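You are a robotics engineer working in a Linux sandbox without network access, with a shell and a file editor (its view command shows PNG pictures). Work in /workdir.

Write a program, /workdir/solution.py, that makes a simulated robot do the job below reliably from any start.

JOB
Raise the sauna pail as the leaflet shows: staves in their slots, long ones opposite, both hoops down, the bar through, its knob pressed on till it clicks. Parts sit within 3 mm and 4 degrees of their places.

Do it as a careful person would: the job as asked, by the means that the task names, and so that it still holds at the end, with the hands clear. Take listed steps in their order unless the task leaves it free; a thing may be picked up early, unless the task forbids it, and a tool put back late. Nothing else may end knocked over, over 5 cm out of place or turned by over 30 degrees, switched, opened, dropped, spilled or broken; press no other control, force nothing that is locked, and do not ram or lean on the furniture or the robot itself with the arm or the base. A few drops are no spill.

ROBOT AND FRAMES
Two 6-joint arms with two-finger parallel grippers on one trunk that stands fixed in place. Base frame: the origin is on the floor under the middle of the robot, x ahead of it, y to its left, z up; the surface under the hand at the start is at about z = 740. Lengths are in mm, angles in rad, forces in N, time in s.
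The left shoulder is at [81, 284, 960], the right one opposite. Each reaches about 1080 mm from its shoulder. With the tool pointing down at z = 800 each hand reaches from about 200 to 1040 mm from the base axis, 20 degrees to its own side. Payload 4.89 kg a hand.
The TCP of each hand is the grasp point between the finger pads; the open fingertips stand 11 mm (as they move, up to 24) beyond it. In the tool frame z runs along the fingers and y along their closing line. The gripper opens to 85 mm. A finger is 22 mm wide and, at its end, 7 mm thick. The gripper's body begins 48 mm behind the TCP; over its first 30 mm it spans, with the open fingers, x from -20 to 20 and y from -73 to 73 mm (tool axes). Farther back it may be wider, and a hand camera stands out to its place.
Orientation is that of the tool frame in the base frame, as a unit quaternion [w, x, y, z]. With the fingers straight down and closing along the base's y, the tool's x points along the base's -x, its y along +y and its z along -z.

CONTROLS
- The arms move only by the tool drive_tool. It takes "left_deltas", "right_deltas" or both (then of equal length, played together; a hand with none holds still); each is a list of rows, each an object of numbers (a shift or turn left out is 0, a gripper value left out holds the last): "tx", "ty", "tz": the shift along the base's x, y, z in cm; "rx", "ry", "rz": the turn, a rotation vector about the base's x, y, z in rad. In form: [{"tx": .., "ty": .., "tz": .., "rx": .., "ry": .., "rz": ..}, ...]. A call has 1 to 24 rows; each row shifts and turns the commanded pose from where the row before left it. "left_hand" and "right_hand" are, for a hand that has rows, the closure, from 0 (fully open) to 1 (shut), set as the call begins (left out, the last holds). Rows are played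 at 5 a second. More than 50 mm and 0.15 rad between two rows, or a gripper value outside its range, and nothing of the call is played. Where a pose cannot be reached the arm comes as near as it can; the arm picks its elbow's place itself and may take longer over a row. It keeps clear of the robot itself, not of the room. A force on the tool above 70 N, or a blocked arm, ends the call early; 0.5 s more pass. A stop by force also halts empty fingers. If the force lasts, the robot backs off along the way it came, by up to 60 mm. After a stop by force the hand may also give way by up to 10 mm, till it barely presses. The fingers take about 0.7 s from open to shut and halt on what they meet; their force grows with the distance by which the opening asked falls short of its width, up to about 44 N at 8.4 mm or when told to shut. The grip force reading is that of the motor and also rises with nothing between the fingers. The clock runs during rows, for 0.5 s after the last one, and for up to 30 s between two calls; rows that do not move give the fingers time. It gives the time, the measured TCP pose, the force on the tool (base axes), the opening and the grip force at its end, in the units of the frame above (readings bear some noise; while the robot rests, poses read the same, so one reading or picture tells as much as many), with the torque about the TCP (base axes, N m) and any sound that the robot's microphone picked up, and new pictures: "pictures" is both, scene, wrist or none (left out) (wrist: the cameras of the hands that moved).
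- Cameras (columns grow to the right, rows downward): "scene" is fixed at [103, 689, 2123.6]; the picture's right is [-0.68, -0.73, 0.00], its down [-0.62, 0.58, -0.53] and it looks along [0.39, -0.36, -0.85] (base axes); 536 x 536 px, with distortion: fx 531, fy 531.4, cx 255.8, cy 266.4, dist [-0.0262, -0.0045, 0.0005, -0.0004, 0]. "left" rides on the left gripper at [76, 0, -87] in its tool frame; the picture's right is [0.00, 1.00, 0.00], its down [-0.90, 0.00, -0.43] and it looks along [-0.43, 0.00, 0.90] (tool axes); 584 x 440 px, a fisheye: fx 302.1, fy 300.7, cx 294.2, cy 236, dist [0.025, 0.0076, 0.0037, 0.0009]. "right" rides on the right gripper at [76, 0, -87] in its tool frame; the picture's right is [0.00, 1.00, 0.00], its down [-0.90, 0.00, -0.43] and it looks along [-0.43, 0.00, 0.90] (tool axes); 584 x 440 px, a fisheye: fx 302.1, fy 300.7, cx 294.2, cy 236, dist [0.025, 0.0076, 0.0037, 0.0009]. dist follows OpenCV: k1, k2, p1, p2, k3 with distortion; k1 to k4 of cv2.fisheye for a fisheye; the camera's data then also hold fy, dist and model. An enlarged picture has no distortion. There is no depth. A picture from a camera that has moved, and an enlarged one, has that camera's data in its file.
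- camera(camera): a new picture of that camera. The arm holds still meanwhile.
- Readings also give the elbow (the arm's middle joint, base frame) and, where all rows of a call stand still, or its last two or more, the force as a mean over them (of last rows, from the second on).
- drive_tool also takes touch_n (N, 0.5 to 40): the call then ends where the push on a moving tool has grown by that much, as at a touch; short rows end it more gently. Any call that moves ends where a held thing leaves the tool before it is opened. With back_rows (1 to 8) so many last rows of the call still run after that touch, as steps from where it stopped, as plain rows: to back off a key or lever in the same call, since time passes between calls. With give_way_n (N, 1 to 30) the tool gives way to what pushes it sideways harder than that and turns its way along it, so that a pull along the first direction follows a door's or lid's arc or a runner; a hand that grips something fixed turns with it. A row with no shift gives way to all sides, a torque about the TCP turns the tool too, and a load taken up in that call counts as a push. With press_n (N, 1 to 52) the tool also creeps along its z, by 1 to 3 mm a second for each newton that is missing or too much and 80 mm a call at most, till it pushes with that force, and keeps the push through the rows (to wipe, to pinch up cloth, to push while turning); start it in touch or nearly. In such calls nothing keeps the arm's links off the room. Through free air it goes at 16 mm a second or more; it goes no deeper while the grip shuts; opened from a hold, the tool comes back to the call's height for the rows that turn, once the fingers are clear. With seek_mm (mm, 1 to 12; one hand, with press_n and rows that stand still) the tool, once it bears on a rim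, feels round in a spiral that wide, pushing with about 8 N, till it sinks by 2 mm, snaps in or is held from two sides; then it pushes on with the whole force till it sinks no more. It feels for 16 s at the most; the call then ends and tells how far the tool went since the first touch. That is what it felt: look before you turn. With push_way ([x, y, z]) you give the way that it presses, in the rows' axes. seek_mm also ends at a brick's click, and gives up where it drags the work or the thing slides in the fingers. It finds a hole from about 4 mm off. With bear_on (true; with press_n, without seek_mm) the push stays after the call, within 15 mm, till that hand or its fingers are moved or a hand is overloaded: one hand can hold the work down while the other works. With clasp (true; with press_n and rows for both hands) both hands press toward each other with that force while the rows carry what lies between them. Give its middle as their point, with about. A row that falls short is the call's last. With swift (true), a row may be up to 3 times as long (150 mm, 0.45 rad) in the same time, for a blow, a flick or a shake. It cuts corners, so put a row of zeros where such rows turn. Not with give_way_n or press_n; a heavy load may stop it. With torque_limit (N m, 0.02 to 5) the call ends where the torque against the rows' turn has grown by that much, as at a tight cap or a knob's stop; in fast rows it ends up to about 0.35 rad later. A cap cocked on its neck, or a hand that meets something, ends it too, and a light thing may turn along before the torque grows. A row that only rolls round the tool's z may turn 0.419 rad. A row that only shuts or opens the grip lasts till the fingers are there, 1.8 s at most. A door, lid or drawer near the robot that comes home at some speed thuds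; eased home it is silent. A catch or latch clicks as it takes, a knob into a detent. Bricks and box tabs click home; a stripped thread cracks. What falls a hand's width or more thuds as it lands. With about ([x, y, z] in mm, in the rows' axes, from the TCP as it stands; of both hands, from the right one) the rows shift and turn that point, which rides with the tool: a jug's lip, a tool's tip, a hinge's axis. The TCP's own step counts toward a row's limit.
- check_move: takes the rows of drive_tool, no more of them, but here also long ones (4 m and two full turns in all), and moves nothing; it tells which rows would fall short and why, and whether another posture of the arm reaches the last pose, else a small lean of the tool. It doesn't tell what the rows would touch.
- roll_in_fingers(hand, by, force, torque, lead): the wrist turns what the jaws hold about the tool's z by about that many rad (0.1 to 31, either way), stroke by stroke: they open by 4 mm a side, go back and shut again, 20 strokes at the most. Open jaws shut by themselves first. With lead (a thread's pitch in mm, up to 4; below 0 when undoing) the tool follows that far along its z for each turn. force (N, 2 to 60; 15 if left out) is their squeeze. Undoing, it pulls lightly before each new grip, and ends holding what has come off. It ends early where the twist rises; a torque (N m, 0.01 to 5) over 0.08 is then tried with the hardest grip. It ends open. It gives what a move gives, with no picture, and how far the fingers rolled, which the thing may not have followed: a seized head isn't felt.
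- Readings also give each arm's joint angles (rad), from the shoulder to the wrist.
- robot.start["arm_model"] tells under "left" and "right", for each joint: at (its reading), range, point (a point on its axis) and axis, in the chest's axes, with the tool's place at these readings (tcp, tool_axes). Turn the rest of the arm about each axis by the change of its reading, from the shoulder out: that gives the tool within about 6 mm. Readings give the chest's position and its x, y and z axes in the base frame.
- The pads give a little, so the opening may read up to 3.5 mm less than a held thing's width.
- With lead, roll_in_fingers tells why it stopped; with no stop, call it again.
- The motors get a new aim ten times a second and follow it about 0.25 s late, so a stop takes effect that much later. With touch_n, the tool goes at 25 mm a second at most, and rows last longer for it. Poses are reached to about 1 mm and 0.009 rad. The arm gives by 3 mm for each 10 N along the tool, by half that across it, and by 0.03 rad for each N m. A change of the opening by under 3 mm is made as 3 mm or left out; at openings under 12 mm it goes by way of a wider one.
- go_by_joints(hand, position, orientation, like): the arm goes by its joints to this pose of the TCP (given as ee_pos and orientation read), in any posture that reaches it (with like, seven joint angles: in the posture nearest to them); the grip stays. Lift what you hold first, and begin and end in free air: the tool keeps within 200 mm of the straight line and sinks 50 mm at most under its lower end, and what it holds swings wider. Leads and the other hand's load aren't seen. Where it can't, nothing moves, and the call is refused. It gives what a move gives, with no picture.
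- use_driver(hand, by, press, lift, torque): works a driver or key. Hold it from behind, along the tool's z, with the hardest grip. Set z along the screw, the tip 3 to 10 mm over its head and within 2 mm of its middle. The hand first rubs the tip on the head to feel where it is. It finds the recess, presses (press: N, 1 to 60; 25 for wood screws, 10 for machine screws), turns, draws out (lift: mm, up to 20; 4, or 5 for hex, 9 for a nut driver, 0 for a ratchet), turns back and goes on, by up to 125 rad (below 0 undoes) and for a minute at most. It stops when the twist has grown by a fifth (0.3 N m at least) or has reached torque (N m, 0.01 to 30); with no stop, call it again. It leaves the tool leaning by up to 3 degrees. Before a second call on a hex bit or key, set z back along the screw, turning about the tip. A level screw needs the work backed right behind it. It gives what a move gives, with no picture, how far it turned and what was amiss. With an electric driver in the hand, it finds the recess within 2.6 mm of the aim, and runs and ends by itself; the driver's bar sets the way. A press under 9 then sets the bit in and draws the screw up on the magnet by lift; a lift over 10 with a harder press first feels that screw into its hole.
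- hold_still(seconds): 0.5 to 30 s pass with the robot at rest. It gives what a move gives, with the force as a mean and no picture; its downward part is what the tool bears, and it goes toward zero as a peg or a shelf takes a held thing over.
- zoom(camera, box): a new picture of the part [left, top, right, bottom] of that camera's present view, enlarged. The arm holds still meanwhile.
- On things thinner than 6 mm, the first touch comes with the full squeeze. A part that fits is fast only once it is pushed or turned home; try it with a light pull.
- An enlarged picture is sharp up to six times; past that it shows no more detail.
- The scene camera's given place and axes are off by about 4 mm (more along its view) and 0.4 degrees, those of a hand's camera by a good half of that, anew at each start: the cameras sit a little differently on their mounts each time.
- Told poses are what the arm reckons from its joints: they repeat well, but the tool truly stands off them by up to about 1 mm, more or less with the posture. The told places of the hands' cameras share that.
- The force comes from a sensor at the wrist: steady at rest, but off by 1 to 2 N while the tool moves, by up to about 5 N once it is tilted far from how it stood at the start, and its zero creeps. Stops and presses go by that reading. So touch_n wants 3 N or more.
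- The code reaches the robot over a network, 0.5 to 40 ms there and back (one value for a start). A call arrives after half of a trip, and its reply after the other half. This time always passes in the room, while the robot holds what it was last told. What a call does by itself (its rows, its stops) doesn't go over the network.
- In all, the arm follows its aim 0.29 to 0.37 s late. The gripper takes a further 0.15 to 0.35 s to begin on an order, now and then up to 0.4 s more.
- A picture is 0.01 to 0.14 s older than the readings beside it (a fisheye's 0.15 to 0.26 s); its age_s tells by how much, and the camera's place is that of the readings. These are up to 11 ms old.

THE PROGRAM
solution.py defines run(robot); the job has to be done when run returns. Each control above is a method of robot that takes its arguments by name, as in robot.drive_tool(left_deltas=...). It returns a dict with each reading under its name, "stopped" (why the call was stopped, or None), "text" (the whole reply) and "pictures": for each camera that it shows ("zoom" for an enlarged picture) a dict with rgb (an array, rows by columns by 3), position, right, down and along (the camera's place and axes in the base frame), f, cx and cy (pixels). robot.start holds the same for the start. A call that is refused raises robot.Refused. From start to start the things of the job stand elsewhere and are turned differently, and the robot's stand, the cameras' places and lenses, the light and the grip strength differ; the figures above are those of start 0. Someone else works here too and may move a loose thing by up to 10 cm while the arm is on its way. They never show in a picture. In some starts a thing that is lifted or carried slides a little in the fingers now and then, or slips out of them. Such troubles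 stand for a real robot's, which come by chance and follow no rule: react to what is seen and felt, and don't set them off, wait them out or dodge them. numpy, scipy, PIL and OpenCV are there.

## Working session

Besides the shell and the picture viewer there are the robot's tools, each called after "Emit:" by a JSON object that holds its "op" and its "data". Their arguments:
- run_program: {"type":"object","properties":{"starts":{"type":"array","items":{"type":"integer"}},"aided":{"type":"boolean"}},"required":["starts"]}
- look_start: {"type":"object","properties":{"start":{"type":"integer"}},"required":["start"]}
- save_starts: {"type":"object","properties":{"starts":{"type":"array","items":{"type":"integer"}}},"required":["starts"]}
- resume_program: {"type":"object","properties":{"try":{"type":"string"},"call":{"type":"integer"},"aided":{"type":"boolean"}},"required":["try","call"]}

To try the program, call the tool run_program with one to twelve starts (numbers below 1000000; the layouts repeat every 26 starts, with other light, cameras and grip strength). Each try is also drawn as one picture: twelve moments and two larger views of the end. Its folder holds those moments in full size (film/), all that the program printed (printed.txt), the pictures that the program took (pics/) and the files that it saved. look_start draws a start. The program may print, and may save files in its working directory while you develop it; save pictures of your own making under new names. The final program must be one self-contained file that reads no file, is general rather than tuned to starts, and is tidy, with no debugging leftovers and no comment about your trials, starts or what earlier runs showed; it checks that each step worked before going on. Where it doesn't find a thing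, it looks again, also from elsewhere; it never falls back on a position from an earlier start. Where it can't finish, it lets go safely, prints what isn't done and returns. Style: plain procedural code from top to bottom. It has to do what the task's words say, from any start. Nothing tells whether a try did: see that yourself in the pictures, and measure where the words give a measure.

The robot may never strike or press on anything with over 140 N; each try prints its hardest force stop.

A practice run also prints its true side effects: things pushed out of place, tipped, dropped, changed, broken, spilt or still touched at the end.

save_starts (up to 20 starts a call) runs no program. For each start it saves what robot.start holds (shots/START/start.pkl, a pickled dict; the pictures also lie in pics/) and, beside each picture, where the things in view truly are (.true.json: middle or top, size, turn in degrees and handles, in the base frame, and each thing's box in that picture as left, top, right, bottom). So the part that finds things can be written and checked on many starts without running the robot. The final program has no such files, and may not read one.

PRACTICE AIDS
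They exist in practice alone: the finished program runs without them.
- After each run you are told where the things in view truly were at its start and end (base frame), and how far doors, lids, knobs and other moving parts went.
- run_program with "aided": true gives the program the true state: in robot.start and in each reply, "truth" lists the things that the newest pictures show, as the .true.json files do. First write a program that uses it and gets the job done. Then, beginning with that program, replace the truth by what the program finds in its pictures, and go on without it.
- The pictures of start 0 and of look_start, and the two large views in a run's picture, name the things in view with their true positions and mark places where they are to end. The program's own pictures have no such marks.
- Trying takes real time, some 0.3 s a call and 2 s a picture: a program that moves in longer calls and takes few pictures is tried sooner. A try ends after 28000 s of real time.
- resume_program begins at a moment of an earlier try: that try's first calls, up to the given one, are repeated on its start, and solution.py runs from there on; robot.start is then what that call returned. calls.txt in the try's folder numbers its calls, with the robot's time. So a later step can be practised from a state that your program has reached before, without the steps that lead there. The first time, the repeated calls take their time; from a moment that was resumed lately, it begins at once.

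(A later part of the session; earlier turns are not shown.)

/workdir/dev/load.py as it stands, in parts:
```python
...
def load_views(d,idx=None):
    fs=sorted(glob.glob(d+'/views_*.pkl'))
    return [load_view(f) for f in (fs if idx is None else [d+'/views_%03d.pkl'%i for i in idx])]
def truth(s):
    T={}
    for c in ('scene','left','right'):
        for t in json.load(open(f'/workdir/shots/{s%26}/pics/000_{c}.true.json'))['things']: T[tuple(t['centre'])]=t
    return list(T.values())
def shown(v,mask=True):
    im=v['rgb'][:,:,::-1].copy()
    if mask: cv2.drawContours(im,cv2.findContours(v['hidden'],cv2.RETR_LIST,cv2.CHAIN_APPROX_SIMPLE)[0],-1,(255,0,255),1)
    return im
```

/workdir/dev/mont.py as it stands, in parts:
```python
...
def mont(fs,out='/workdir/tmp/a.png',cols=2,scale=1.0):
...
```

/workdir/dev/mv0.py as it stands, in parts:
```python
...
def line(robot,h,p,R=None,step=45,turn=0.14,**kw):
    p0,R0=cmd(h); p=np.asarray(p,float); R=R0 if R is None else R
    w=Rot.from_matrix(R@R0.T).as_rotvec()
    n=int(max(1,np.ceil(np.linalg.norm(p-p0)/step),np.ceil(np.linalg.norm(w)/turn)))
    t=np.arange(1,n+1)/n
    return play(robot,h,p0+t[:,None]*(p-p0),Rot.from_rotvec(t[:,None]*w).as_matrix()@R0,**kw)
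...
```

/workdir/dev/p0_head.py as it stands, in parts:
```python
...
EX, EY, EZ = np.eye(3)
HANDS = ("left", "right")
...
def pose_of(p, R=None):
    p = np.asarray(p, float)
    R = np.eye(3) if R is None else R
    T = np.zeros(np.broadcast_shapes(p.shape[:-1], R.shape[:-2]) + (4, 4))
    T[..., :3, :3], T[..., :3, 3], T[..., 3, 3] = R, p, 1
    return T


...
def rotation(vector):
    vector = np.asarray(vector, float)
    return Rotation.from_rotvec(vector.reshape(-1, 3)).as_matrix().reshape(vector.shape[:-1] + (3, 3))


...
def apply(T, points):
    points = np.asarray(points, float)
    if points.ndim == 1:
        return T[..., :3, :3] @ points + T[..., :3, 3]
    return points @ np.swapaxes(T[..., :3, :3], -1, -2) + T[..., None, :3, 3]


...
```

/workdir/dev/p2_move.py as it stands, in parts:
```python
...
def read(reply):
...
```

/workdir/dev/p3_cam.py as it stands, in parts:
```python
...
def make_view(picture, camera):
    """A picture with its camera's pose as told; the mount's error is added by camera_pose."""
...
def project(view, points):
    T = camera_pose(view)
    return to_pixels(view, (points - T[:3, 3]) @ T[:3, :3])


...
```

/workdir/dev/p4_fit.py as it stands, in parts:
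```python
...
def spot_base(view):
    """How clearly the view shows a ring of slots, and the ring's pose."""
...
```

```bash
cd /workdir/dev; cat p2_move.py p3_cam.py
```

```text
# ---------------------------------------------------------------- moving
def read(reply):
    for hand in HANDS:
        w, x, y, z = reply[hand + "_orientation"]
        arms[hand].update(pose=pose_of(reply[hand + "_ee_pos"], Rotation.from_quat([x, y, z, w]).as_matrix()),
                          q=np.delete(reply[hand + "_joint angles"], 2), width=reply[hand + "_width"],
                          force=np.array(reply[hand + "_ft_force"]), moment=np.array(reply[hand + "_moment"]))
    world["clock"] = reply["clock"]  #DEV
    return reply


def drive(robot, paths, widths=None, still=0, **options):
    """Plays a list of tool poses for each hand, then rows at rest. Returns the last reply."""
    count = max(len(path) for path in paths.values()) + still
    rows, ends = {}, {}
    for hand, path in paths.items():
        poses = np.array([arms[hand]["aim"]] + list(path))
        steps = np.zeros((count, 6))
        if len(path):
            steps[:len(path)] = np.hstack([np.diff(poses[:, :3, 3], axis=0) / 10, turn_between(poses[:-1], poses[1:])])
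        rows[hand] = [dict(zip(("tx", "ty", "tz", "rx", "ry", "rz"), map(float, step))) for step in steps]
        ends[hand] = poses[-1]
    for hand, width in (widths or {}).items():
        options[hand + "_hand"] = float(np.clip(1 - width / OPEN, 0, 1))
    for first in range(0, count, 24):
        reply = read(robot.drive_tool(**{hand + "_deltas": rows[hand][first:first + 24] for hand in paths}, **options))
        trace_reply(reply, paths, ends, options)  #DEV
        if reply["stopped"]:
            break
    for hand in paths:
        arm = arms[hand]
        give = 5 + 0.6 * length(arm["force"])
        astray = length((arm["pose"] - ends[hand])[:3, 3]) > give or length(turn_between(arm["pose"], ends[hand])) > 0.1
        arm["aim"] = arm["pose"] if reply["stopped"] or astray or "press_n" in options else ends[hand]
    return reply


def straight(start, end, step=30.0):
    way, turn = (end - start)[:3, 3], turn_between(start, end)
    count = int(np.ceil(max(length(way) / step, length(turn) / min(0.14, step / 100), 1)))
    t = np.arange(1, count + 1)[:, None] / count
    return pose_of(start[:3, 3] + t * way, rotation(t * turn) @ start[:3, :3])


def go(robot, hand, *poses, step=30.0, width=None, **options):
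    """Moves the tool along straight lines through the poses."""
    corners = [arms[hand]["aim"]] + list(poses)
    path = np.concatenate([straight(a, b, step) for a, b in zip(corners, corners[1:])])
    return drive(robot, {hand: path}, None if width is None else {hand: width}, **options)


def set_width(robot, hand, width):
    drive(robot, {hand: []}, {hand: width}, still=1)
    return arms[hand]["width"]


def along_route(route, t):
    """Postures at the fractions t of a route through the postures given."""
    route = np.array(route)
    way = np.append(0, np.cumsum(length(np.diff(route, axis=0) * [2.5, 2.5, 1.5, 1, 1, 1]) + 1e-6))
    return np.stack([np.interp(t * way[-1], way, joint) for joint in route.T], -1), way[-1]


def rest_pose(hand):
    return pose_of([540, 480 * SIDE[hand] + 0.4 * world["base"][1, 3], 1040], axes_from(-EZ, EY))


def find_route(hand, goal, boxes, mind_other=True):
    """Postures that lead clear of everything from where the hand is to the posture goal."""
    start = posture(hand)

    def gaps(q):
        gap = room_gap(hand, q, boxes)
        return np.minimum(gap, arm_gap(hand, q) - 25) if mind_other else gap

    def raised(q):
        T = forward(hand, q)[0][0]
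        ways = [T @ shift(z=-50), shift(z=60) @ T, shift(-40, 0, 140) @ T, shift(-90, 80 * SIDE[hand], 100) @ T]
        return [[]] + [[a] for a in inverse(hand, np.array(ways)) if within_limits(a) and np.abs(a - q).max() < 1]

    middle = (start + goal) / 2
    rest = np.append(inverse(hand, rest_pose(hand))[0, :5], middle[5])
    middles = [[], [middle + [0, -0.2, 0, -0.2, 0, 0]], [middle + [0, -0.45, 0.1, -0.35, 0, 0]], [rest]]
    routes = [[start] + a + b + c + [goal] for a in raised(start) for b in middles for c in raised(goal)]
    at_ends = gaps(np.array([start, goal]))
    for route in sorted(routes, key=lambda route: along_route(route, 0.0)[1]):
        way = along_route(route, 0.0)[1]
        t = np.linspace(0, 1, int(way / 0.07) + 3)
        wanted = np.minimum(15, np.minimum(at_ends[0] + 40 * way * t, at_ends[1] + 40 * way * (1 - t)) - 1)
        q = along_route(route, t)[0]
        if all((gaps(q[k::4]) >= wanted[k::4]).all() for k in (2, 0, 1, 3) if len(q) > k):
            return route
    return None


def route_rows(routes):
    """The routes as postures, one for each row, easing in and out."""
    for count in itertools.count(1):
        t = np.linspace(0, 1, count + 1)
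        t = 0.5 * t + 0.25 * (1 - np.cos(np.pi * t))
        postures = {hand: along_route(route, t)[0] for hand, route in routes.items()}
        pace = 0.0
        for hand, q in postures.items():
            T = forward(hand, q)[0]
            step, turn = (65, 0.22) if len(arms[hand]["load"]) else (100, 0.33)
            pace = max(pace, length(np.diff(T[:, :3, 3], axis=0)).max() / step, np.abs(np.diff(q, axis=0)).max() / turn,
                       length(turn_between(T[:-1], T[1:])).max() / turn)
        if pace < 1:
            return postures


def follow(robot, routes, goals, widths, still):
    paths = {hand: list(forward(hand, q[1:-1])[0]) + [goals[hand]] if len(q) > 2 else [goals[hand]]
             for hand, q in route_rows(routes).items()}
    widths = {hand: width for hand, width in widths.items() if hand in paths}
    reply = drive(robot, paths, widths, still=still, swift=True)
    return not reply["stopped"] and all(length((arms[hand]["pose"] - goals[hand])[:3, 3]) < 6 for hand in paths)


def travel(robot, goals, widths=None, still=1, boxes=None):
    """Takes one hand or both through free air to tool poses. Tells whether they got there."""
    widths, boxes = widths or {}, obstacles() if boxes is None else boxes
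    ends = {hand: inverse(hand, T)[0] for hand, T in goals.items()}
    if len(goals) == 2:
        routes = {hand: find_route(hand, ends[hand], boxes, mind_other=False) for hand in HANDS}
        if all(routes.values()):
            q = route_rows(routes)
            gaps = arm_gap("left", q["left"], q["right"])
            if gaps.min() > min(45, gaps[0] - 2, gaps[-1] - 2):
                return follow(robot, routes, goals, widths, still)
        for hand in HANDS:
            route = find_route(hand, ends[hand], boxes)
            if route and arm_gap(hand, ends[hand])[0] > 25:
                rest = {OTHER[hand]: goals[OTHER[hand]]}
                return follow(robot, {hand: route}, goals, widths, 0) and travel(robot, rest, widths, still, boxes)
    for hand in goals:
        other = OTHER[hand]
        route = find_route(hand, ends[hand], boxes) if arm_gap(hand, ends[hand])[0] > 15 else None
        if route is None:
            aside = find_route(other, inverse(other, rest_pose(other))[0], boxes)
            if aside:
                follow(robot, {other: aside}, {other: rest_pose(other)}, {}, 0)
            route = find_route(hand, ends[hand], boxes)
        if route is None or not follow(robot, {hand: route}, goals, widths, still):
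            trace("travel failed", hand, route is None, goals[hand][:3, 3], ends[hand])  #DEV
            return False
    return True


# ---------------------------------------------------------------- cameras
def make_view(picture, camera):
    """A picture with its camera's pose as told; the mount's error is added by camera_pose."""
    axes = np.stack([picture["right"], picture["down"], picture["along"]], -1)
    return {"rgb": np.asarray(picture["rgb"]), "camera": camera,
            "told": pose_of(picture["position"], Rotation.from_matrix(axes).as_matrix()),
            "focal": np.array([picture["f"], picture.get("fy", picture["f"])]),
            "centre": np.array([picture["cx"], picture["cy"]]),
            "model": picture.get("model"), "dist": picture.get("dist")}


def camera_pose(view):
    return view["told"] @ world["mount"].get(view["camera"], np.eye(4))


def to_pixels(view, d):
    """Pixels of points given in the camera's own axes."""
    if view["model"] == "fisheye":
        r = np.hypot(d[..., 0], d[..., 1]) + 1e-9
        t = np.arctan2(r, d[..., 2])
        bent = t * np.polyval(np.append(view["dist"][::-1], 1), t * t)
        xy = d[..., :2] * (bent / r)[..., None]
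    else:
        xy = d[..., :2] / np.maximum(d[..., 2:], 1e-3)
        if view["model"]:
            r2 = np.minimum((xy * xy).sum(-1, keepdims=True), 2)
            xy = xy * (1 + view["dist"][0] * r2 + view["dist"][1] * r2 * r2)
    return xy * view["focal"] + view["centre"]


def project(view, points):
    T = camera_pose(view)
    return to_pixels(view, (points - T[:3, 3]) @ T[:3, :3])


def in_picture(view, uv, margin=2):
    height, width = view["rgb"].shape[:2]
    return ((uv[..., 0] > margin) & (uv[..., 0] < width - 1 - margin)
            & (uv[..., 1] > margin) & (uv[..., 1] < height - 1 - margin))


def sample(image, uv, border=cv2.BORDER_REPLICATE):
    """The image's values at the pixels uv, of any shape."""
    flat = np.clip(uv, -9, 9999).reshape(-1, 2).astype(np.float32)
    padded = np.zeros((len(flat) // 1024 + 1, 1024, 2), np.float32)
    padded.reshape(-1, 2)[:len(flat)] = flat
    values = cv2.remap(image, padded, None, cv2.INTER_LINEAR, borderMode=border)
    return values.reshape((-1,) + image.shape[2:])[:len(flat)].reshape(uv.shape[:-1] + image.shape[2:])


def level_grid(low, high, z, step):
    """Points of a level plane; rows run along x and columns along y."""
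    x, y = np.meshgrid(np.arange(low[0], high[0], step), np.arange(low[1], high[1], step), indexing="ij")
    return np.stack([x, y, np.full_like(x, z, dtype=float)], -1)


def arm_mask(view):
    """Which pixels of the view the robot's own arms may cover."""
    mask = np.zeros(view["rgb"].shape[:2], np.uint8)
    to_camera = invert(camera_pose(view))
    for hand in HANDS:
        balls = carried_balls(arms[hand]["pose"], hand_balls(arms[hand]["width"]))
        if hand == view["camera"]:
            balls = balls[apply(to_camera, balls[:, :3])[:, 2] > balls[:, 3] + 12]
        else:
            balls = np.concatenate([balls, link_balls(forward(hand, arms[hand]["q"])[1])[0]])
        d = apply(to_camera, balls[:, :3])
        ahead = d[:, 2] > np.maximum(balls[:, 3], 0.25 * length(d))
        spin = np.linspace(0, 2 * np.pi, 12, endpoint=False)
        for centre, radius in zip(d[ahead], balls[ahead, 3] + 1):
            rim = centre + radius * heading(spin) @ axes_from(centre, EY).T
            cv2.fillConvexPoly(mask, np.clip(to_pixels(view, rim), -4000, 4000).astype(np.int32), 1)
    return mask


def take_view(robot, hand, points=None):
    """A picture of the hand's camera, enlarged to the points if there are any."""
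    if points is None:
        view = make_view(robot.camera(camera=hand)["pictures"][hand], hand)
    else:
        lens = arms[hand]["lens"]
        uv = to_pixels(lens, apply(invert(arms[hand]["pose"] @ CAMERA), points))
        size = np.array(lens["rgb"].shape[1::-1])
        low = np.clip(uv.min(0) - 3, 0, size - 40)
        high = np.clip(uv.max(0) + 3, low + 39, size)
        view = make_view(robot.zoom(camera=hand, box=[int(v) for v in (*low, *high)])["pictures"]["zoom"], hand)
    view["hidden"] = arm_mask(view)
    trace_view(view)  #DEV
    return view


def around(centre, radius):
    """Points on a level circle, to enlarge a picture to."""
    return centre + radius * heading(np.linspace(0, 2 * np.pi, 8, endpoint=False))


def look_pose(hand, target, eye, start=None):
    """A tool pose that has the camera near eye and the target in view, clear of the fingers."""
    start = posture(hand) if start is None else start
    nearer = unit((arms[hand]["root"] - eye) * [1, 1, 0])
    spin, above, back = grid(np.arange(16) * np.pi / 8, [0.2, 0.34, 0.48], [0, 35, 70, 110, 160, 220, 300])
    eyes = eye + back[:, None] * nearer
    sight = apply(pose_of(0 * EX, CAMERA[:3, :3]), np.stack([0 * above, -np.sin(above), np.cos(above)], -1))
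    R = axes_from(target - eyes, EX) @ rotation(spin[:, None] * EZ) @ np.swapaxes(axes_from(sight, EY), 1, 2)
    T = pose_of(eyes - R @ CAMERA[:3, 3], R)
    q = inverse(hand, T)
    cost = np.where(within_limits(q), joint_cost(q, start) + back / 30 + 2 * np.abs(above - 0.34), np.inf)
    boxes = obstacles()
    for k in np.argsort(cost)[:80]:
        if np.isfinite(cost[k]) and room_gap(hand, q[k], boxes)[0] > 15:
            return T[k]
    return None
```

```bash
cd /workdir/dev; cat p4_fit.py e5.py env.py load.py mont.py
```

```text
# ---------------------------------------------------------------- fitting edges to pictures
def edge_hits(view, points, tangents, reach, sign=0):
    """Looks across model edges, up to reach pixels, for the picture's edges.

    Gives the pixels found, the edges' normals and a weight for each. With a sign, only edges
    count that get brighter (1) or darker (-1) towards their normal.
    """
    uv = project(view, points)
    along = unit(project(view, points + 0.5 * tangents) - uv)
    normal = np.stack([-along[:, 1], along[:, 0]], -1)
    spacing = max(1.0, reach / 14)
    offsets = spacing * np.arange(-int(reach / spacing) - 2, int(reach / spacing) + 3)
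    spots = (uv[:, None, None] + offsets[None, :, None, None] * normal[:, None, None]
             + np.array([-3, -1, 1, 3])[None, None, :, None] * along[:, None, None])
    colours = sample(view["rgb"], spots).astype(np.float32).mean(2)
    change = (colours[:, 2:] - colours[:, :-2]) / (colours[:, 2:] + colours[:, :-2] + 60).mean(2, keepdims=True)
    strength = sign * change.sum(2) / 1.7 if sign else length(change)
    middle, offsets = strength[:, 1:-1], offsets[2:-2]
    peak = (middle >= strength[:, :-2]) & (middle >= strength[:, 2:]) & (middle > 0.02)
    merit = peak * np.sqrt(np.clip(middle, 0, 0.25)) * np.exp(-0.5 * (offsets / (0.7 * reach)) ** 2)
    best, rows = merit.argmax(1), np.arange(len(uv))
    before, top, after = (strength[rows, best + k] for k in range(3))
    found = uv + normal * (offsets[best] + spacing * np.clip(
        0.5 * (after - before) / np.maximum(2 * top - before - after, 1e-6), -0.5, 0.5))[:, None]
    usable = (merit[rows, best] > 0) & in_picture(view, found, 4) & (sample(view["hidden"], found) == 0)
    return found, normal, usable * np.clip(top / 0.1, 0, 1)


def solve(misses, weights, start, spread, tolerance, rounds=3):
    """Robust least squares; spread tells how far each value is expected to lie from zero."""
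    x, size = start.copy(), np.minimum(spread, 1.0) * 1e-3
    for k in range(rounds):
        miss = misses(x)
        if k == 0:
            slopes = np.stack([(misses(x + step) - miss) / step.sum() for step in np.diag(size)], -1)
        w = weights / (1 + (miss / tolerance) ** 2) ** 2
        x += np.linalg.solve(slopes.T @ (w[:, None] * slopes) + np.diag(spread ** -2.0),
                             -slopes.T @ (w * miss) - x / spread ** 2)
    return x


def nudge(x):
    """The pose change of three shifts and a rotation vector."""
    return pose_of(x[:3], rotation(x[3:6]))


def scale_of(view, point):
    """Pixels for each mm at a point."""
    d = apply(invert(camera_pose(view)), point)
    return view["focal"][0] / max(length(d) if view["model"] == "fisheye" else d[2], 20)


def outline(corners, spacing, closed=True):
    """Points and tangents along the sides of a polygon."""
    corners = np.array(corners, float)
    points, tangents = [], []
    for a, b in zip(corners if closed else corners[:-1], np.roll(corners, -1, 0)):
        count = max(1, int(round(length(b - a) / spacing)))
        points.append(a + (np.arange(count)[:, None] + 0.5) / count * (b - a))
        tangents.append(np.tile(unit(b - a), (count, 1)))
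    return np.concatenate(points), np.concatenate(tangents)


def slot_frame(k):
    """Slot k in the base's frame: x points outward."""
    return turned(EZ * k * PITCH) @ shift(x=SLOT_RADIUS)


def slot_edges(frames):
    a, b = SLOT_WIDTH / 2, SLOT_LENGTH / 2
    points, tangents = outline([(a, b, 0), (-a, b, 0), (-a, -b, 0), (a, -b, 0)], 4.5)
    return (np.concatenate([apply(T, points) for T in frames]),
            np.concatenate([tangents @ T[:3, :3].T for T in frames]))


# ---------------------------------------------------------------- the base and the cameras' mounts
def spot_base(view):
    """How clearly the view shows a ring of slots, and the ring's pose."""
    step = 2.0
    points = level_grid((400, -450), (1100, 450), TABLE + BASE_HEIGHT, step)
    red = sample(view["rgb"], project(view, points), cv2.BORDER_CONSTANT)[..., 0].astype(np.float32)
    wood = cv2.morphologyEx(red, cv2.MORPH_CLOSE, np.ones((9, 9)))
    dark = np.clip((wood - red) / (wood + 40), 0, 0.5)
    x, y = np.meshgrid(*2 * [np.arange(-46, 47) * step], indexing="ij")
    ring = np.exp(-0.5 * ((np.hypot(x, y) - SLOT_RADIUS) / 3.5) ** 2)
    wave = ring * np.exp(1j * SLOTS * np.arctan2(y, x)) / ring.sum()
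    answer = cv2.filter2D(dark, -1, wave.real) + 1j * cv2.filter2D(dark, -1, wave.imag)
    best = np.unravel_index(np.abs(answer).argmax(), answer.shape)
    return np.abs(answer[best]), pose_of(points[best], rotation(EZ * np.angle(answer[best]) / SLOTS))


def fit_mount(hand, views):
    """Fits the camera's mounting error and the base's pose to views of the slots."""
    points, tangents = slot_edges([slot_frame(k) for k in range(SLOTS)])
    spots = [spot_base(view)[1] for view in views]
    start = spots[int(np.argsort([length((T - world["base"])[:3, 3]) for T in spots])[len(spots) // 2])]
    hits = []
    for view, T in zip(views, spots):
        for reach in (2.5, 1.2, 0.6):
            scale = scale_of(view, T[:3, 3])
            found, normal, weight = edge_hits(view, apply(T, points), tangents @ T[:3, :3].T, reach * scale + 1, 1)

            def misses(x):
                return ((project(view, apply(T @ nudge(x), points)) - found) * normal).sum(1) / scale

            T = T @ nudge(solve(misses, 9 * weight, np.zeros(6), np.array([5, 5, 5, 0.02, 0.02, 0.02]), reach / 2))
        weight = weight * (np.abs(misses(np.zeros(6))) < 0.4)
        trace("slots", hand, round(weight.mean(), 2), T[:3, 3], np.abs(misses(np.zeros(6)))[weight > 0].mean())  #DEV
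        if weight.mean() > 0.25 and length((T - start)[:3, 3]) < 15:
            hits.append((view, found, normal, weight, scale))
    if len(hits) < 3:
        return None

    def misses(x):
        placed = apply(start @ nudge(x[6:]), points)
        return np.concatenate([((to_pixels(view, apply(invert(view["told"] @ nudge(x)), placed)) - found)
                                * normal).sum(1) / scale for view, found, normal, _, scale in hits])

    x, spread = np.zeros(12), np.array([2.5, 2.5, 2.5, 0.005, 0.005, 0.005, 9, 9, 0.7, 0.002, 0.002, 0.03])
    for tolerance in (20, 5, 2):
        x = solve(misses, 0.25 * np.concatenate([hit[3] for hit in hits]), x, spread, tolerance)
    world["mount"][hand] = nudge(x)
    w = np.concatenate([hit[3] for hit in hits]); trace("mount", hand, x[:3], x[3:6] * 1000, (start @ nudge(x[6:]))[:3, 3], x[9:] * 1000, "rms", np.sqrt((misses(x) ** 2 * w).sum() / w.sum()))  #DEV
    return start @ nudge(x[6:])


def spot_base(view):
    step = 2.0
    points = level_grid((400, -450), (1100, 450), TABLE + BASE_HEIGHT, step)
    red = sample(view["rgb"], project(view, points), cv2.BORDER_CONSTANT)[..., 0].astype(np.float32)
    around = cv2.morphologyEx(red, cv2.MORPH_CLOSE, np.ones((9, 9)))
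    dark = np.clip((around - red) / (around + 40), 0, 0.5)
    x, y = np.meshgrid(*2 * [np.arange(-46, 47) * step], indexing="ij")
    ring = np.exp(-0.5 * ((np.hypot(x, y) - SLOT_RADIUS) / 3.5) ** 2)
    wave = ring * np.exp(1j * SLOTS * np.arctan2(y, x)) / ring.sum()
    reply = cv2.filter2D(dark, -1, wave.real) + 1j * cv2.filter2D(dark, -1, wave.imag)
    best = np.unravel_index(np.abs(reply).argmax(), reply.shape)
    return np.abs(reply[best]), pose_of(points[best], rotation(EZ * np.angle(reply[best]) / SLOTS))
def obstacles():
    return [box(pose_of(world['base'][:3,3]),(165,-300,-20),(450,300,290)),box(pose_of(world['base'][:3,3]),(-300,-700,-20),(500,700,110))]
def run(robot):
    world['mount']={}
    for hand in HANDS:
        arms[hand]={'load':np.zeros((0,4)),'lens':make_view(robot.start['pictures'][hand],hand),
                    'root':np.array(robot.start['arm_model'][hand]['point'][0])+[0,0,960]}
    read(robot.start)
    for hand in HANDS: arms[hand]['aim']=arms[hand]['pose']
    world['base']=max((spot_base(arms[h]['lens']) for h in HANDS),key=lambda a:a[0])[1]
    B=world['base'][:3,3]; tags=[]
    for ex,ey in ((-230,170),(-230,500),(20,330)):
        for row in ((-110,230) if ey!=500 else (230,-110)):
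            goals={h:look_pose(h,B+[row,SIDE[h]*320,-10],B+[ex,SIDE[h]*ey,390]) for h in HANDS}
            ok=travel(robot,goals,still=2)
            trace(ok,[(goals[h]@CAMERA)[:3,3]-B for h in HANDS],[posture(h) for h in HANDS])
            for h in HANDS:
                for col in (160,480):
                    take_view(robot,h,around(B+[row,SIDE[h]*col,-10],200)); tags.append('survey')
    for h in HANDS:
        q=inverse(h,pose_of(B+[-60,SIDE[h]*60,150],axes_from(-EZ,EY)))[0]
        for k,(roll,off) in enumerate(((-2.3,(0,0)),(-0.8,(-170,0)),(-0.8,(0,0)),(0.8,(0,0)),(0.8,(-30,170)),(2.3,(0,0)))):
            q[5]=roll
            T=look_pose(h,B,B+[off[0],SIDE[h]*off[1],260 if off==(0,0) else 230],start=q)
            ok=travel(robot,{h:T},still=2); trace(h,ok,(T@CAMERA)[:3,3]-B,T[:3,2],posture(h))
            take_view(robot,h,around(B,102)); tags.append('calib')
    pickle.dump((world,tags),open('world.pkl','wb'))
for f in ('p0_head','p1_kin','p2_move','p3_cam','p4_fit','load'): exec(open(f'/workdir/dev/{f}.py').read())
import os,time
for f in ('p5_find','p6_things'):
    if os.path.exists(f'/workdir/dev/{f}.py'): exec(open(f'/workdir/dev/{f}.py').read())
VERB=[True]
def trace(*a):
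    if VERB[0]: print(*a)
world['mount']={}
for h in HANDS: arms[h]={'root':np.array([60,420*SIDE[h],960.]),'load':np.zeros((0,4)),'width':85.}
import glob, pickle, json, sys
sys.path.insert(0,'/workdir/dev')
from mont import mont
np.set_printoptions(precision=2, suppress=True, linewidth=220)
def load_view(f):
    v=pickle.load(open(f,'rb')); v['rgb']=cv2.imdecode(v['rgb'],1); v['hidden']=cv2.imdecode(v['hidden'],0); return v
def load_views(d,idx=None):
    fs=sorted(glob.glob(d+'/views_*.pkl'))
    return [load_view(f) for f in (fs if idx is None else [d+'/views_%03d.pkl'%i for i in idx])]
def truth(s):
    T={}
    for c in ('scene','left','right'):
        for t in json.load(open(f'/workdir/shots/{s%26}/pics/000_{c}.true.json'))['things']: T[tuple(t['centre'])]=t
    return list(T.values())
def shown(v,mask=True):
    im=v['rgb'][:,:,::-1].copy()
    if mask: cv2.drawContours(im,cv2.findContours(v['hidden'],cv2.RETR_LIST,cv2.CHAIN_APPROX_SIMPLE)[0],-1,(255,0,255),1)
    return im
import sys, cv2, numpy as np
def mont(fs,out='/workdir/tmp/a.png',cols=2,scale=1.0):
    ims=[cv2.imread(f) if isinstance(f,str) else f for f in fs]
    h=max(i.shape[0] for i in ims); w=max(i.shape[1] for i in ims)
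    rows=(len(ims)+cols-1)//cols
    M=np.zeros((rows*h,cols*w,3),np.uint8)
    for k,i in enumerate(ims):
        M[k//cols*h:k//cols*h+i.shape[0],k%cols*w:k%cols*w+i.shape[1]]=i
    if scale!=1: M=cv2.resize(M,None,fx=scale,fy=scale,interpolation=cv2.INTER_AREA if scale<1 else cv2.INTER_CUBIC)
    cv2.imwrite(out,M)
if __name__=='__main__':
    mont(sys.argv[4:],sys.argv[1],int(sys.argv[2]),float(sys.argv[3]))
```

View /workdir/start0/pics/000_scene.png

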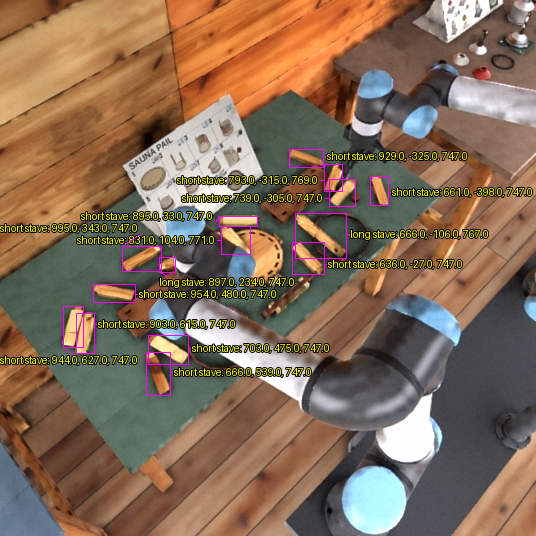

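```bash
cd /workdir; ls runs/009_start1 | head -60; cat runs/009_start1/log.txt | cut -c1-220 | head -40; ls runs/005_start0; cat > tmp/m.py <<'E'
exec(open('/workdir/dev/env.py').read())
V=load_views('/workdir/runs/009_start1')
mont([shown(v) for v in V[:12]],cols=4,scale=0.75)
E
python3 tmp/m.py
```

```text
calls.txt
film
film.png
log.txt
pics
printed.txt
solution.py
views_001.pkl
views_002.pkl
views_003.pkl
views_004.pkl
views_005.pkl
views_006.pkl
views_007.pkl
views_008.pkl
views_009.pkl
views_010.pkl
views_011.pkl
views_012.pkl
views_013.pkl
views_014.pkl
views_015.pkl
views_016.pkl
views_017.pkl
views_018.pkl
views_019.pkl
views_020.pkl
views_021.pkl
views_022.pkl
views_023.pkl
views_024.pkl
views_025.pkl
views_026.pkl
views_027.pkl
views_028.pkl
views_029.pkl
views_030.pkl
views_031.pkl
views_032.pkl
views_033.pkl
views_034.pkl
views_035.pkl
views_036.pkl
world.pkl
[   2.1|   1|   0] True [array([-230.,  170.,  390.]), array([-230., -170.,  390.])] [array([0.53, 0.29, 1.4 , 1.69, 1.93, 0.89]), array([ 0.05, -0.01,  1.82,  1.97,  1.93, -0.01])]
[   4.0|   5|   1] True [array([-230.,  170.,  390.]), array([-230., -170.,  390.])] [array([0.61, 0.2 , 1.66, 2.38, 2.17, 0.69]), array([ 0.06, -0.14,  2.07,  2.67,  1.88, -0.19])]
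[   6.2|  10|   1] True [array([-230.,  500.,  390.]), array([-230., -500.,  390.])] [array([-0.27, -0.25,  2.13,  2.54,  1.12, -0.33]), array([-0.92, -0.1 ,  1.91,  2.05,  0.82, -1.04])]
[   8.2|  14|   1] True [array([-230.,  500.,  390.]), array([-230., -500.,  390.])] [array([-0.22, -0.1 ,  1.86,  1.86,  1.16, -0.55]), array([-0.78,  0.06,  1.64,  1.56,  1.18, -1.16])]
[  11.2|  18|   1] True [array([ 20., 330., 390.]), array([  20., -330.,  390.])] [array([ 0.24,  0.53,  1.01,  1.29,  1.56, -2.13]), array([-0.17,  0.43,  1.18,  1.35,  1.69, -2.13])]
[  13.6|  23|   1] True [array([ 20., 330., 390.]), array([  20., -330.,  390.])] [array([ 0.3 ,  0.49,  1.32,  2.25,  1.79, -1.28]), array([-0.18,  0.36,  1.47,  2.28,  1.57, -1.33])]
[  16.4|  27|   2] left True [  0.   0. 260.] [ 0.1   0.   -0.99] [ 0.63  0.8   1.01  1.9   1.63 -2.52]
[  19.6|  29|   2] left True [-170.    0.  230.] [ 0.53  0.07 -0.84] [ 0.79  0.8   1.15  2.31  2.01 -0.06]
[  22.3|  32|   2] left True [  0.   0. 260.] [ 0.07  0.07 -0.99] [ 0.67  1.01  0.6   1.63  1.67 -1.68]
[  26.3|  35|   2] left True [  0.   0. 260.] [-0.04 -0.1  -0.99] [0.46 0.92 0.77 1.7  1.47 1.64]
[  29.1|  37|   2] left True [-30. 170. 230.] [ 0.01 -0.56 -0.83] [ 0.28  0.76  1.2   2.15  1.   -0.05]
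[  32.5|  40|   2] left True [  0.   0. 260.] [ 0.04 -0.1  -0.99] [0.5  0.76 1.08 1.93 1.5  2.46]
[  38.2|  44|   2] right True [  0.   0. 260.] [ 0.1  -0.04 -0.99] [ 0.29  0.44  1.62  2.14  1.64 -2.47]
[  41.0|  46|   2] right True [-170.    0.  230.] [ 0.53 -0.07 -0.84] [ 0.4   0.37  1.91  2.78  1.85 -0.43]
[  43.0|  49|   2] right True [  0.   0. 260.] [ 0.   -0.1  -0.99] [ 0.33  0.65  1.24  1.86  1.67 -1.24]
[  46.5|  51|   2] right True [  0.   0. 260.] [-0.04  0.1  -0.99] [0.07 0.57 1.37 1.91 1.47 1.25]
[  49.3|  54|   2] right True [ -30. -170.  230.] [ 0.01  0.56 -0.83] [-0.14  0.56  1.48  1.94  0.98 -0.56]
[  52.9|  57|   2] right True [  0.   0. 260.] [ 0.07  0.07 -0.99] [0.12 0.39 1.69 2.16 1.51 2.48]
bar.pkl
bar.png
bar2.pkl
bar2.png
bar2_z0.pkl
bar2_z0.png
bar_z0.pkl
bar_z0.png
bar_z1.pkl
bar_z1.png
bar_z2.pkl
bar_z2.png
base.pkl
base.png
base2.pkl
base2.png
base2_z0.pkl
base2_z0.png
base_z0.pkl
base_z0.png
base_z1.pkl
base_z1.png
calls.txt
film
film.png
hoop.pkl
hoop.png
hoop_z0.pkl
hoop_z0.png
knob.pkl
knob.png
knob2.pkl
knob2.png
knob2_z0.pkl
knob2_z0.png
knob_z0.pkl
knob_z0.png
long.pkl
long.png
long2.pkl
long2.png
long2_z0.pkl
long2_z0.png
long_z0.pkl
long_z0.png
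pics
printed.txt
solution.py
st.pkl
st.png
st2.pkl
st2.png
st2_z0.pkl
st2_z0.png
st_z0.pkl
st_z0.png
```

View /workdir/tmp/a.png

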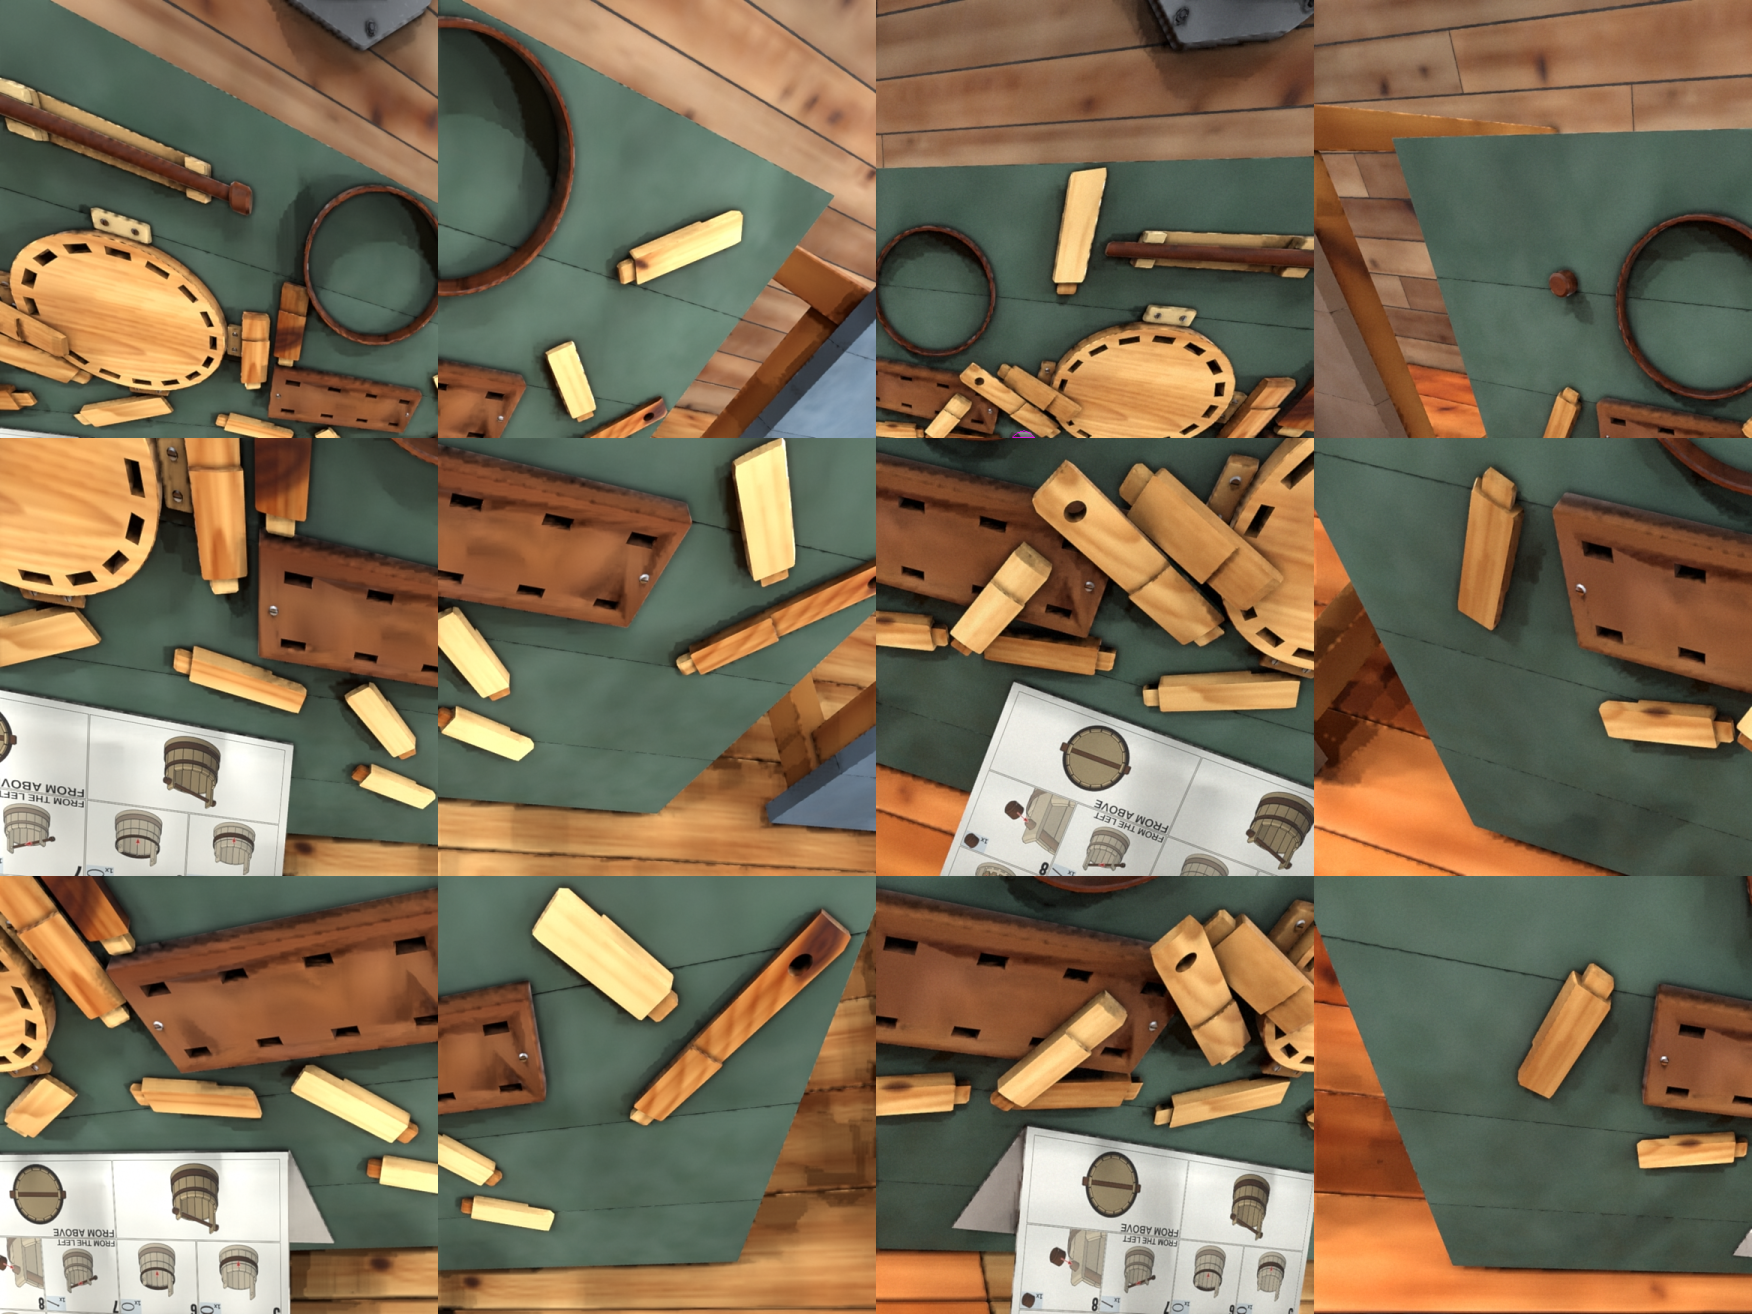

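```bash
cd /workdir; cat > tmp/m.py <<'E'
exec(open('/workdir/dev/env.py').read())
P=[];B={}
for s in range(26):
    st=pickle.load(open(f'shots/{s}/start.pkl','rb'))
    b=max((spot_base(make_view(st['pictures'][h],h)) for h in HANDS),key=lambda a:a[0])[1][:3,3]
    b=np.round(b/10)*10; B[s]=b
    c=np.array([t['centre'] for t in truth(s)]); P.append(c-[b[0],b[1],0])
    print(s,b[:2],len(c),(c-b).min(0)[:2],(c-b).max(0)[:2],'z>750:',np.sort(c[:,2][c[:,2]>749]).round(0))
P=np.concatenate(P)
im=np.zeros((800,1500,3),np.uint8)
for p in P: cv2.circle(im,(int(750-p[1]),int(480-p[0])),4,(0,255,0) if p[2]<749 else (0,128,255),-1)
for x in range(-300,500,100): cv2.line(im,(0,480-x),(1500,480-x),(80,80,80))
for y in range(-700,800,100): cv2.line(im,(750-y,0),(750-y,800),(80,80,80))
cv2.circle(im,(750,480),98,(255,255,255))
cv2.imwrite('tmp/a.png',cv2.resize(im,None,fx=.6,fy=.6,interpolation=cv2.INTER_AREA))
print(cv2.__version__,hasattr(cv2,'createLineSegmentDetector')); print(truth(0)[0])
E
python3 tmp/m.py
```

```text
0 [760. 100.] 16 [-124. -498.] [235. 527.] z>750: [767. 769. 771.]
1 [ 710. -150.] 16 [-182. -490.] [312. 565.] z>750: [752. 764. 764. 769.]
2 [710. -50.] 16 [-186. -481.] [250. 516.] z>750: [751. 758. 769. 808.]
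3 [710.  50.] 16 [-140. -426.] [259. 503.] z>750: [755. 756. 762.]
4 [710.  50.] 16 [-232. -502.] [223. 299.] z>750: [755. 757. 761. 761. 769. 769.]
5 [710.  -0.] 16 [-207. -499.] [280. 530.] z>750: [755. 765. 765. 768. 769.]
6 [ 710. -150.] 16 [-156. -508.] [244. 431.] z>750: [756. 761. 761. 769.]
7 [710.  50.] 16 [-144. -545.] [174. 498.] z>750: [750. 757. 765. 769. 769. 776.]
8 [760. -50.] 16 [-106. -516.] [211. 436.] z>750: [768. 769. 769. 769.]
9 [750.  10.] 16 [ -79. -523.] [260. 472.] z>750: [754. 754. 761. 762.]
10 [710.  -0.] 16 [-179. -540.] [254. 526.] z>750: [753. 754. 764. 764.]
11 [760. -50.] 16 [-156. -467.] [278. 534.] z>750: [756. 769.]
12 [ 710. -100.] 16 [-185. -547.] [260. 507.] z>750: [756.]
13 [760.  50.] 16 [-204. -519.] [183. 508.] z>750: [753. 763. 768.]
14 [710.   0.] 16 [ -94. -508.] [242. 462.] z>750: [755. 758. 766. 801.]
15 [760. -50.] 16 [-131. -524.] [222. 500.] z>750: [755. 756. 763. 765. 801. 808.]
16 [710.  -0.] 16 [-221. -508.] [284. 512.] z>750: [753. 756. 769.]
17 [710. -60.] 16 [-205. -477.] [252. 509.] z>750: [756. 756.]
18 [710.   0.] 16 [-193. -433.] [232. 549.] z>750: [753. 756. 769.]
19 [ 710. -100.] 16 [ -95. -495.] [222. 527.] z>750: [752. 754. 759. 760. 764.]
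20 [ 710. -150.] 16 [-155. -500.] [287. 458.] z>750: [756. 756.]
21 [710. -50.] 16 [-171. -464.] [254. 444.] z>750: [751. 769.]
22 [ 710. -100.] 16 [-230. -515.] [246. 495.] z>750: [758. 758. 770.]
23 [ 760. -100.] 16 [-148. -536.] [320. 508.] z>750: [751. 751. 753. 758. 762.]
24 [ 760. -100.] 16 [-207. -478.] [233. 453.] z>750: [757.]
25 [ 750. -160.] 16 [ -68. -486.] [277. 574.] z>750: [753. 758. 759. 801.]
4.12.0 True
{'name': 'long stave', 'centre': [666.0, -106.0, 767.0], 'size': [14.0, 35.0, 193.0], 'yaw': 95.0, 'tilt': 97, 'foot_top_z': [737.0, 798.0], 'box': [370, 97, 390, 260]}
```

View /workdir/tmp/a.png

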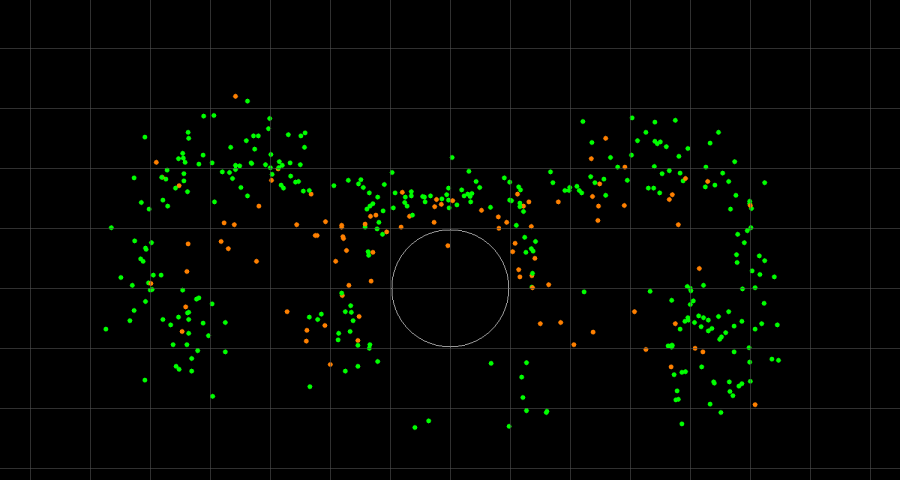

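```bash
cd /workdir; cat > tmp/m.py <<'E'
exec(open('/workdir/dev/env.py').read())
ims=[]
for s in (1,4,9,13,20,23):
    st=pickle.load(open(f'shots/{s}/start.pkl','rb'))
    ims.append(st['pictures']['scene']['rgb'][:,:,::-1])
mont(ims,cols=3,scale=1)
E
python3 tmp/m.py
```

```text
(no output)
```

View /workdir/tmp/a.png

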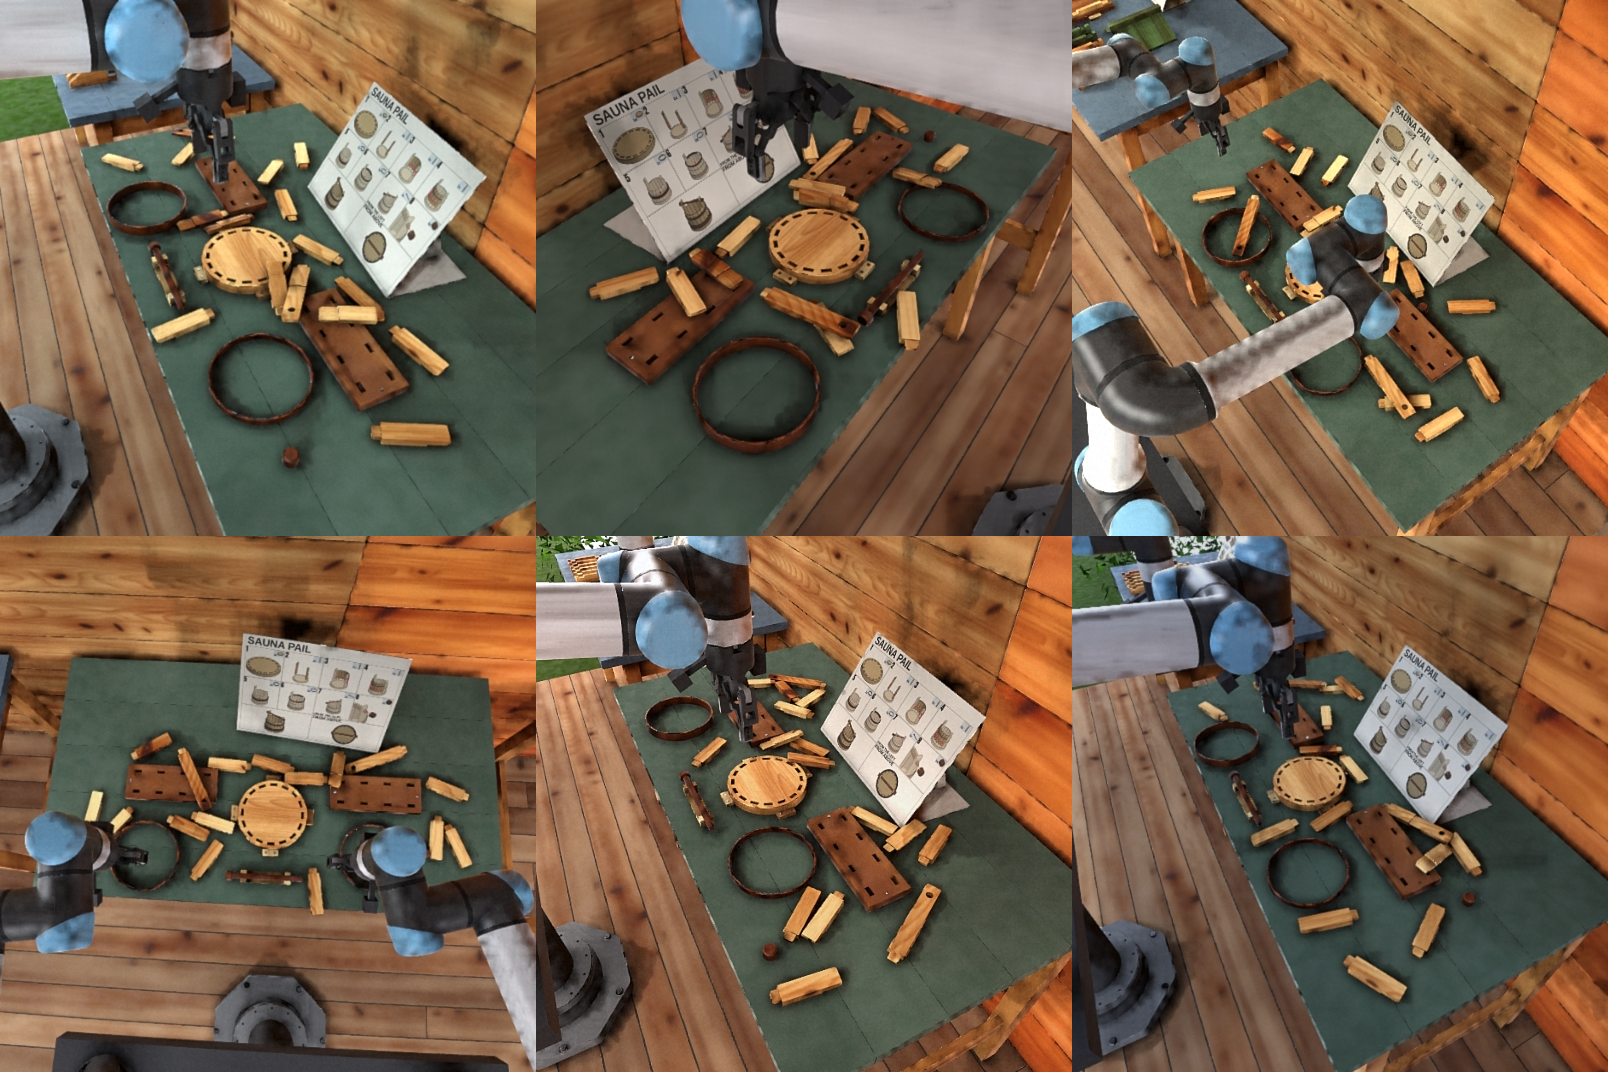

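```bash
cd /workdir; cat > tmp/m.py <<'E'
exec(open('/workdir/dev/env.py').read())
from scipy.optimize import least_squares
D={1:[(308,189),(382,292),(486,176),(373,82)],13:[(237,728-536),(377,753-536),(411,659-536),(243,633-536)],20:[(826-536,732-536),(899-536,825-536),(987-536,717-536),(878-536,631-536)],23:[(1360-1072,738-536),(1427-1072,822-536),(1508-1072,722-536),(1406-1072,644-536)]}
for s,uv in D.items():
    st=pickle.load(open(f'shots/{s}/start.pkl','rb')); v=make_view(st['pictures']['scene'],'scene')
    b=max((spot_base(make_view(st['pictures'][h],h)) for h in HANDS),key=lambda a:a[0])[1][:3,3]
    def f(x):
        T=pose_of([x[0],x[1],741],rotation(EZ*x[2])@rotation(EY*x[3]))
        return (project(v,apply(T,[(0,x[4]/2,0),(0,-x[4]/2,0),(0,-x[4]/2,x[5]),(0,x[4]/2,x[5])]))-uv).ravel()
    r=least_squares(f,[950,0,0,.3,400,300]); print(s,r.x[:2]-b[:2],np.degrees(r.x[2:4]),r.x[4:],np.abs(r.fun).max())
E
python3 tmp/m.py
```

```text
1 [245.69  14.14] [-4.95 31.6 ] [414.82 303.15] 2.160813430861481
13 [238.33 -95.88] [-7.14 30.57] [421.14 297.45] 0.759962046953774
20 [234.1  -54.64] [-3.74 29.33] [410.28 302.4 ] 2.4790144961430087
23 [210.52 -78.29] [-1.96 28.33] [392.02 304.14] 2.780718794129996
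```

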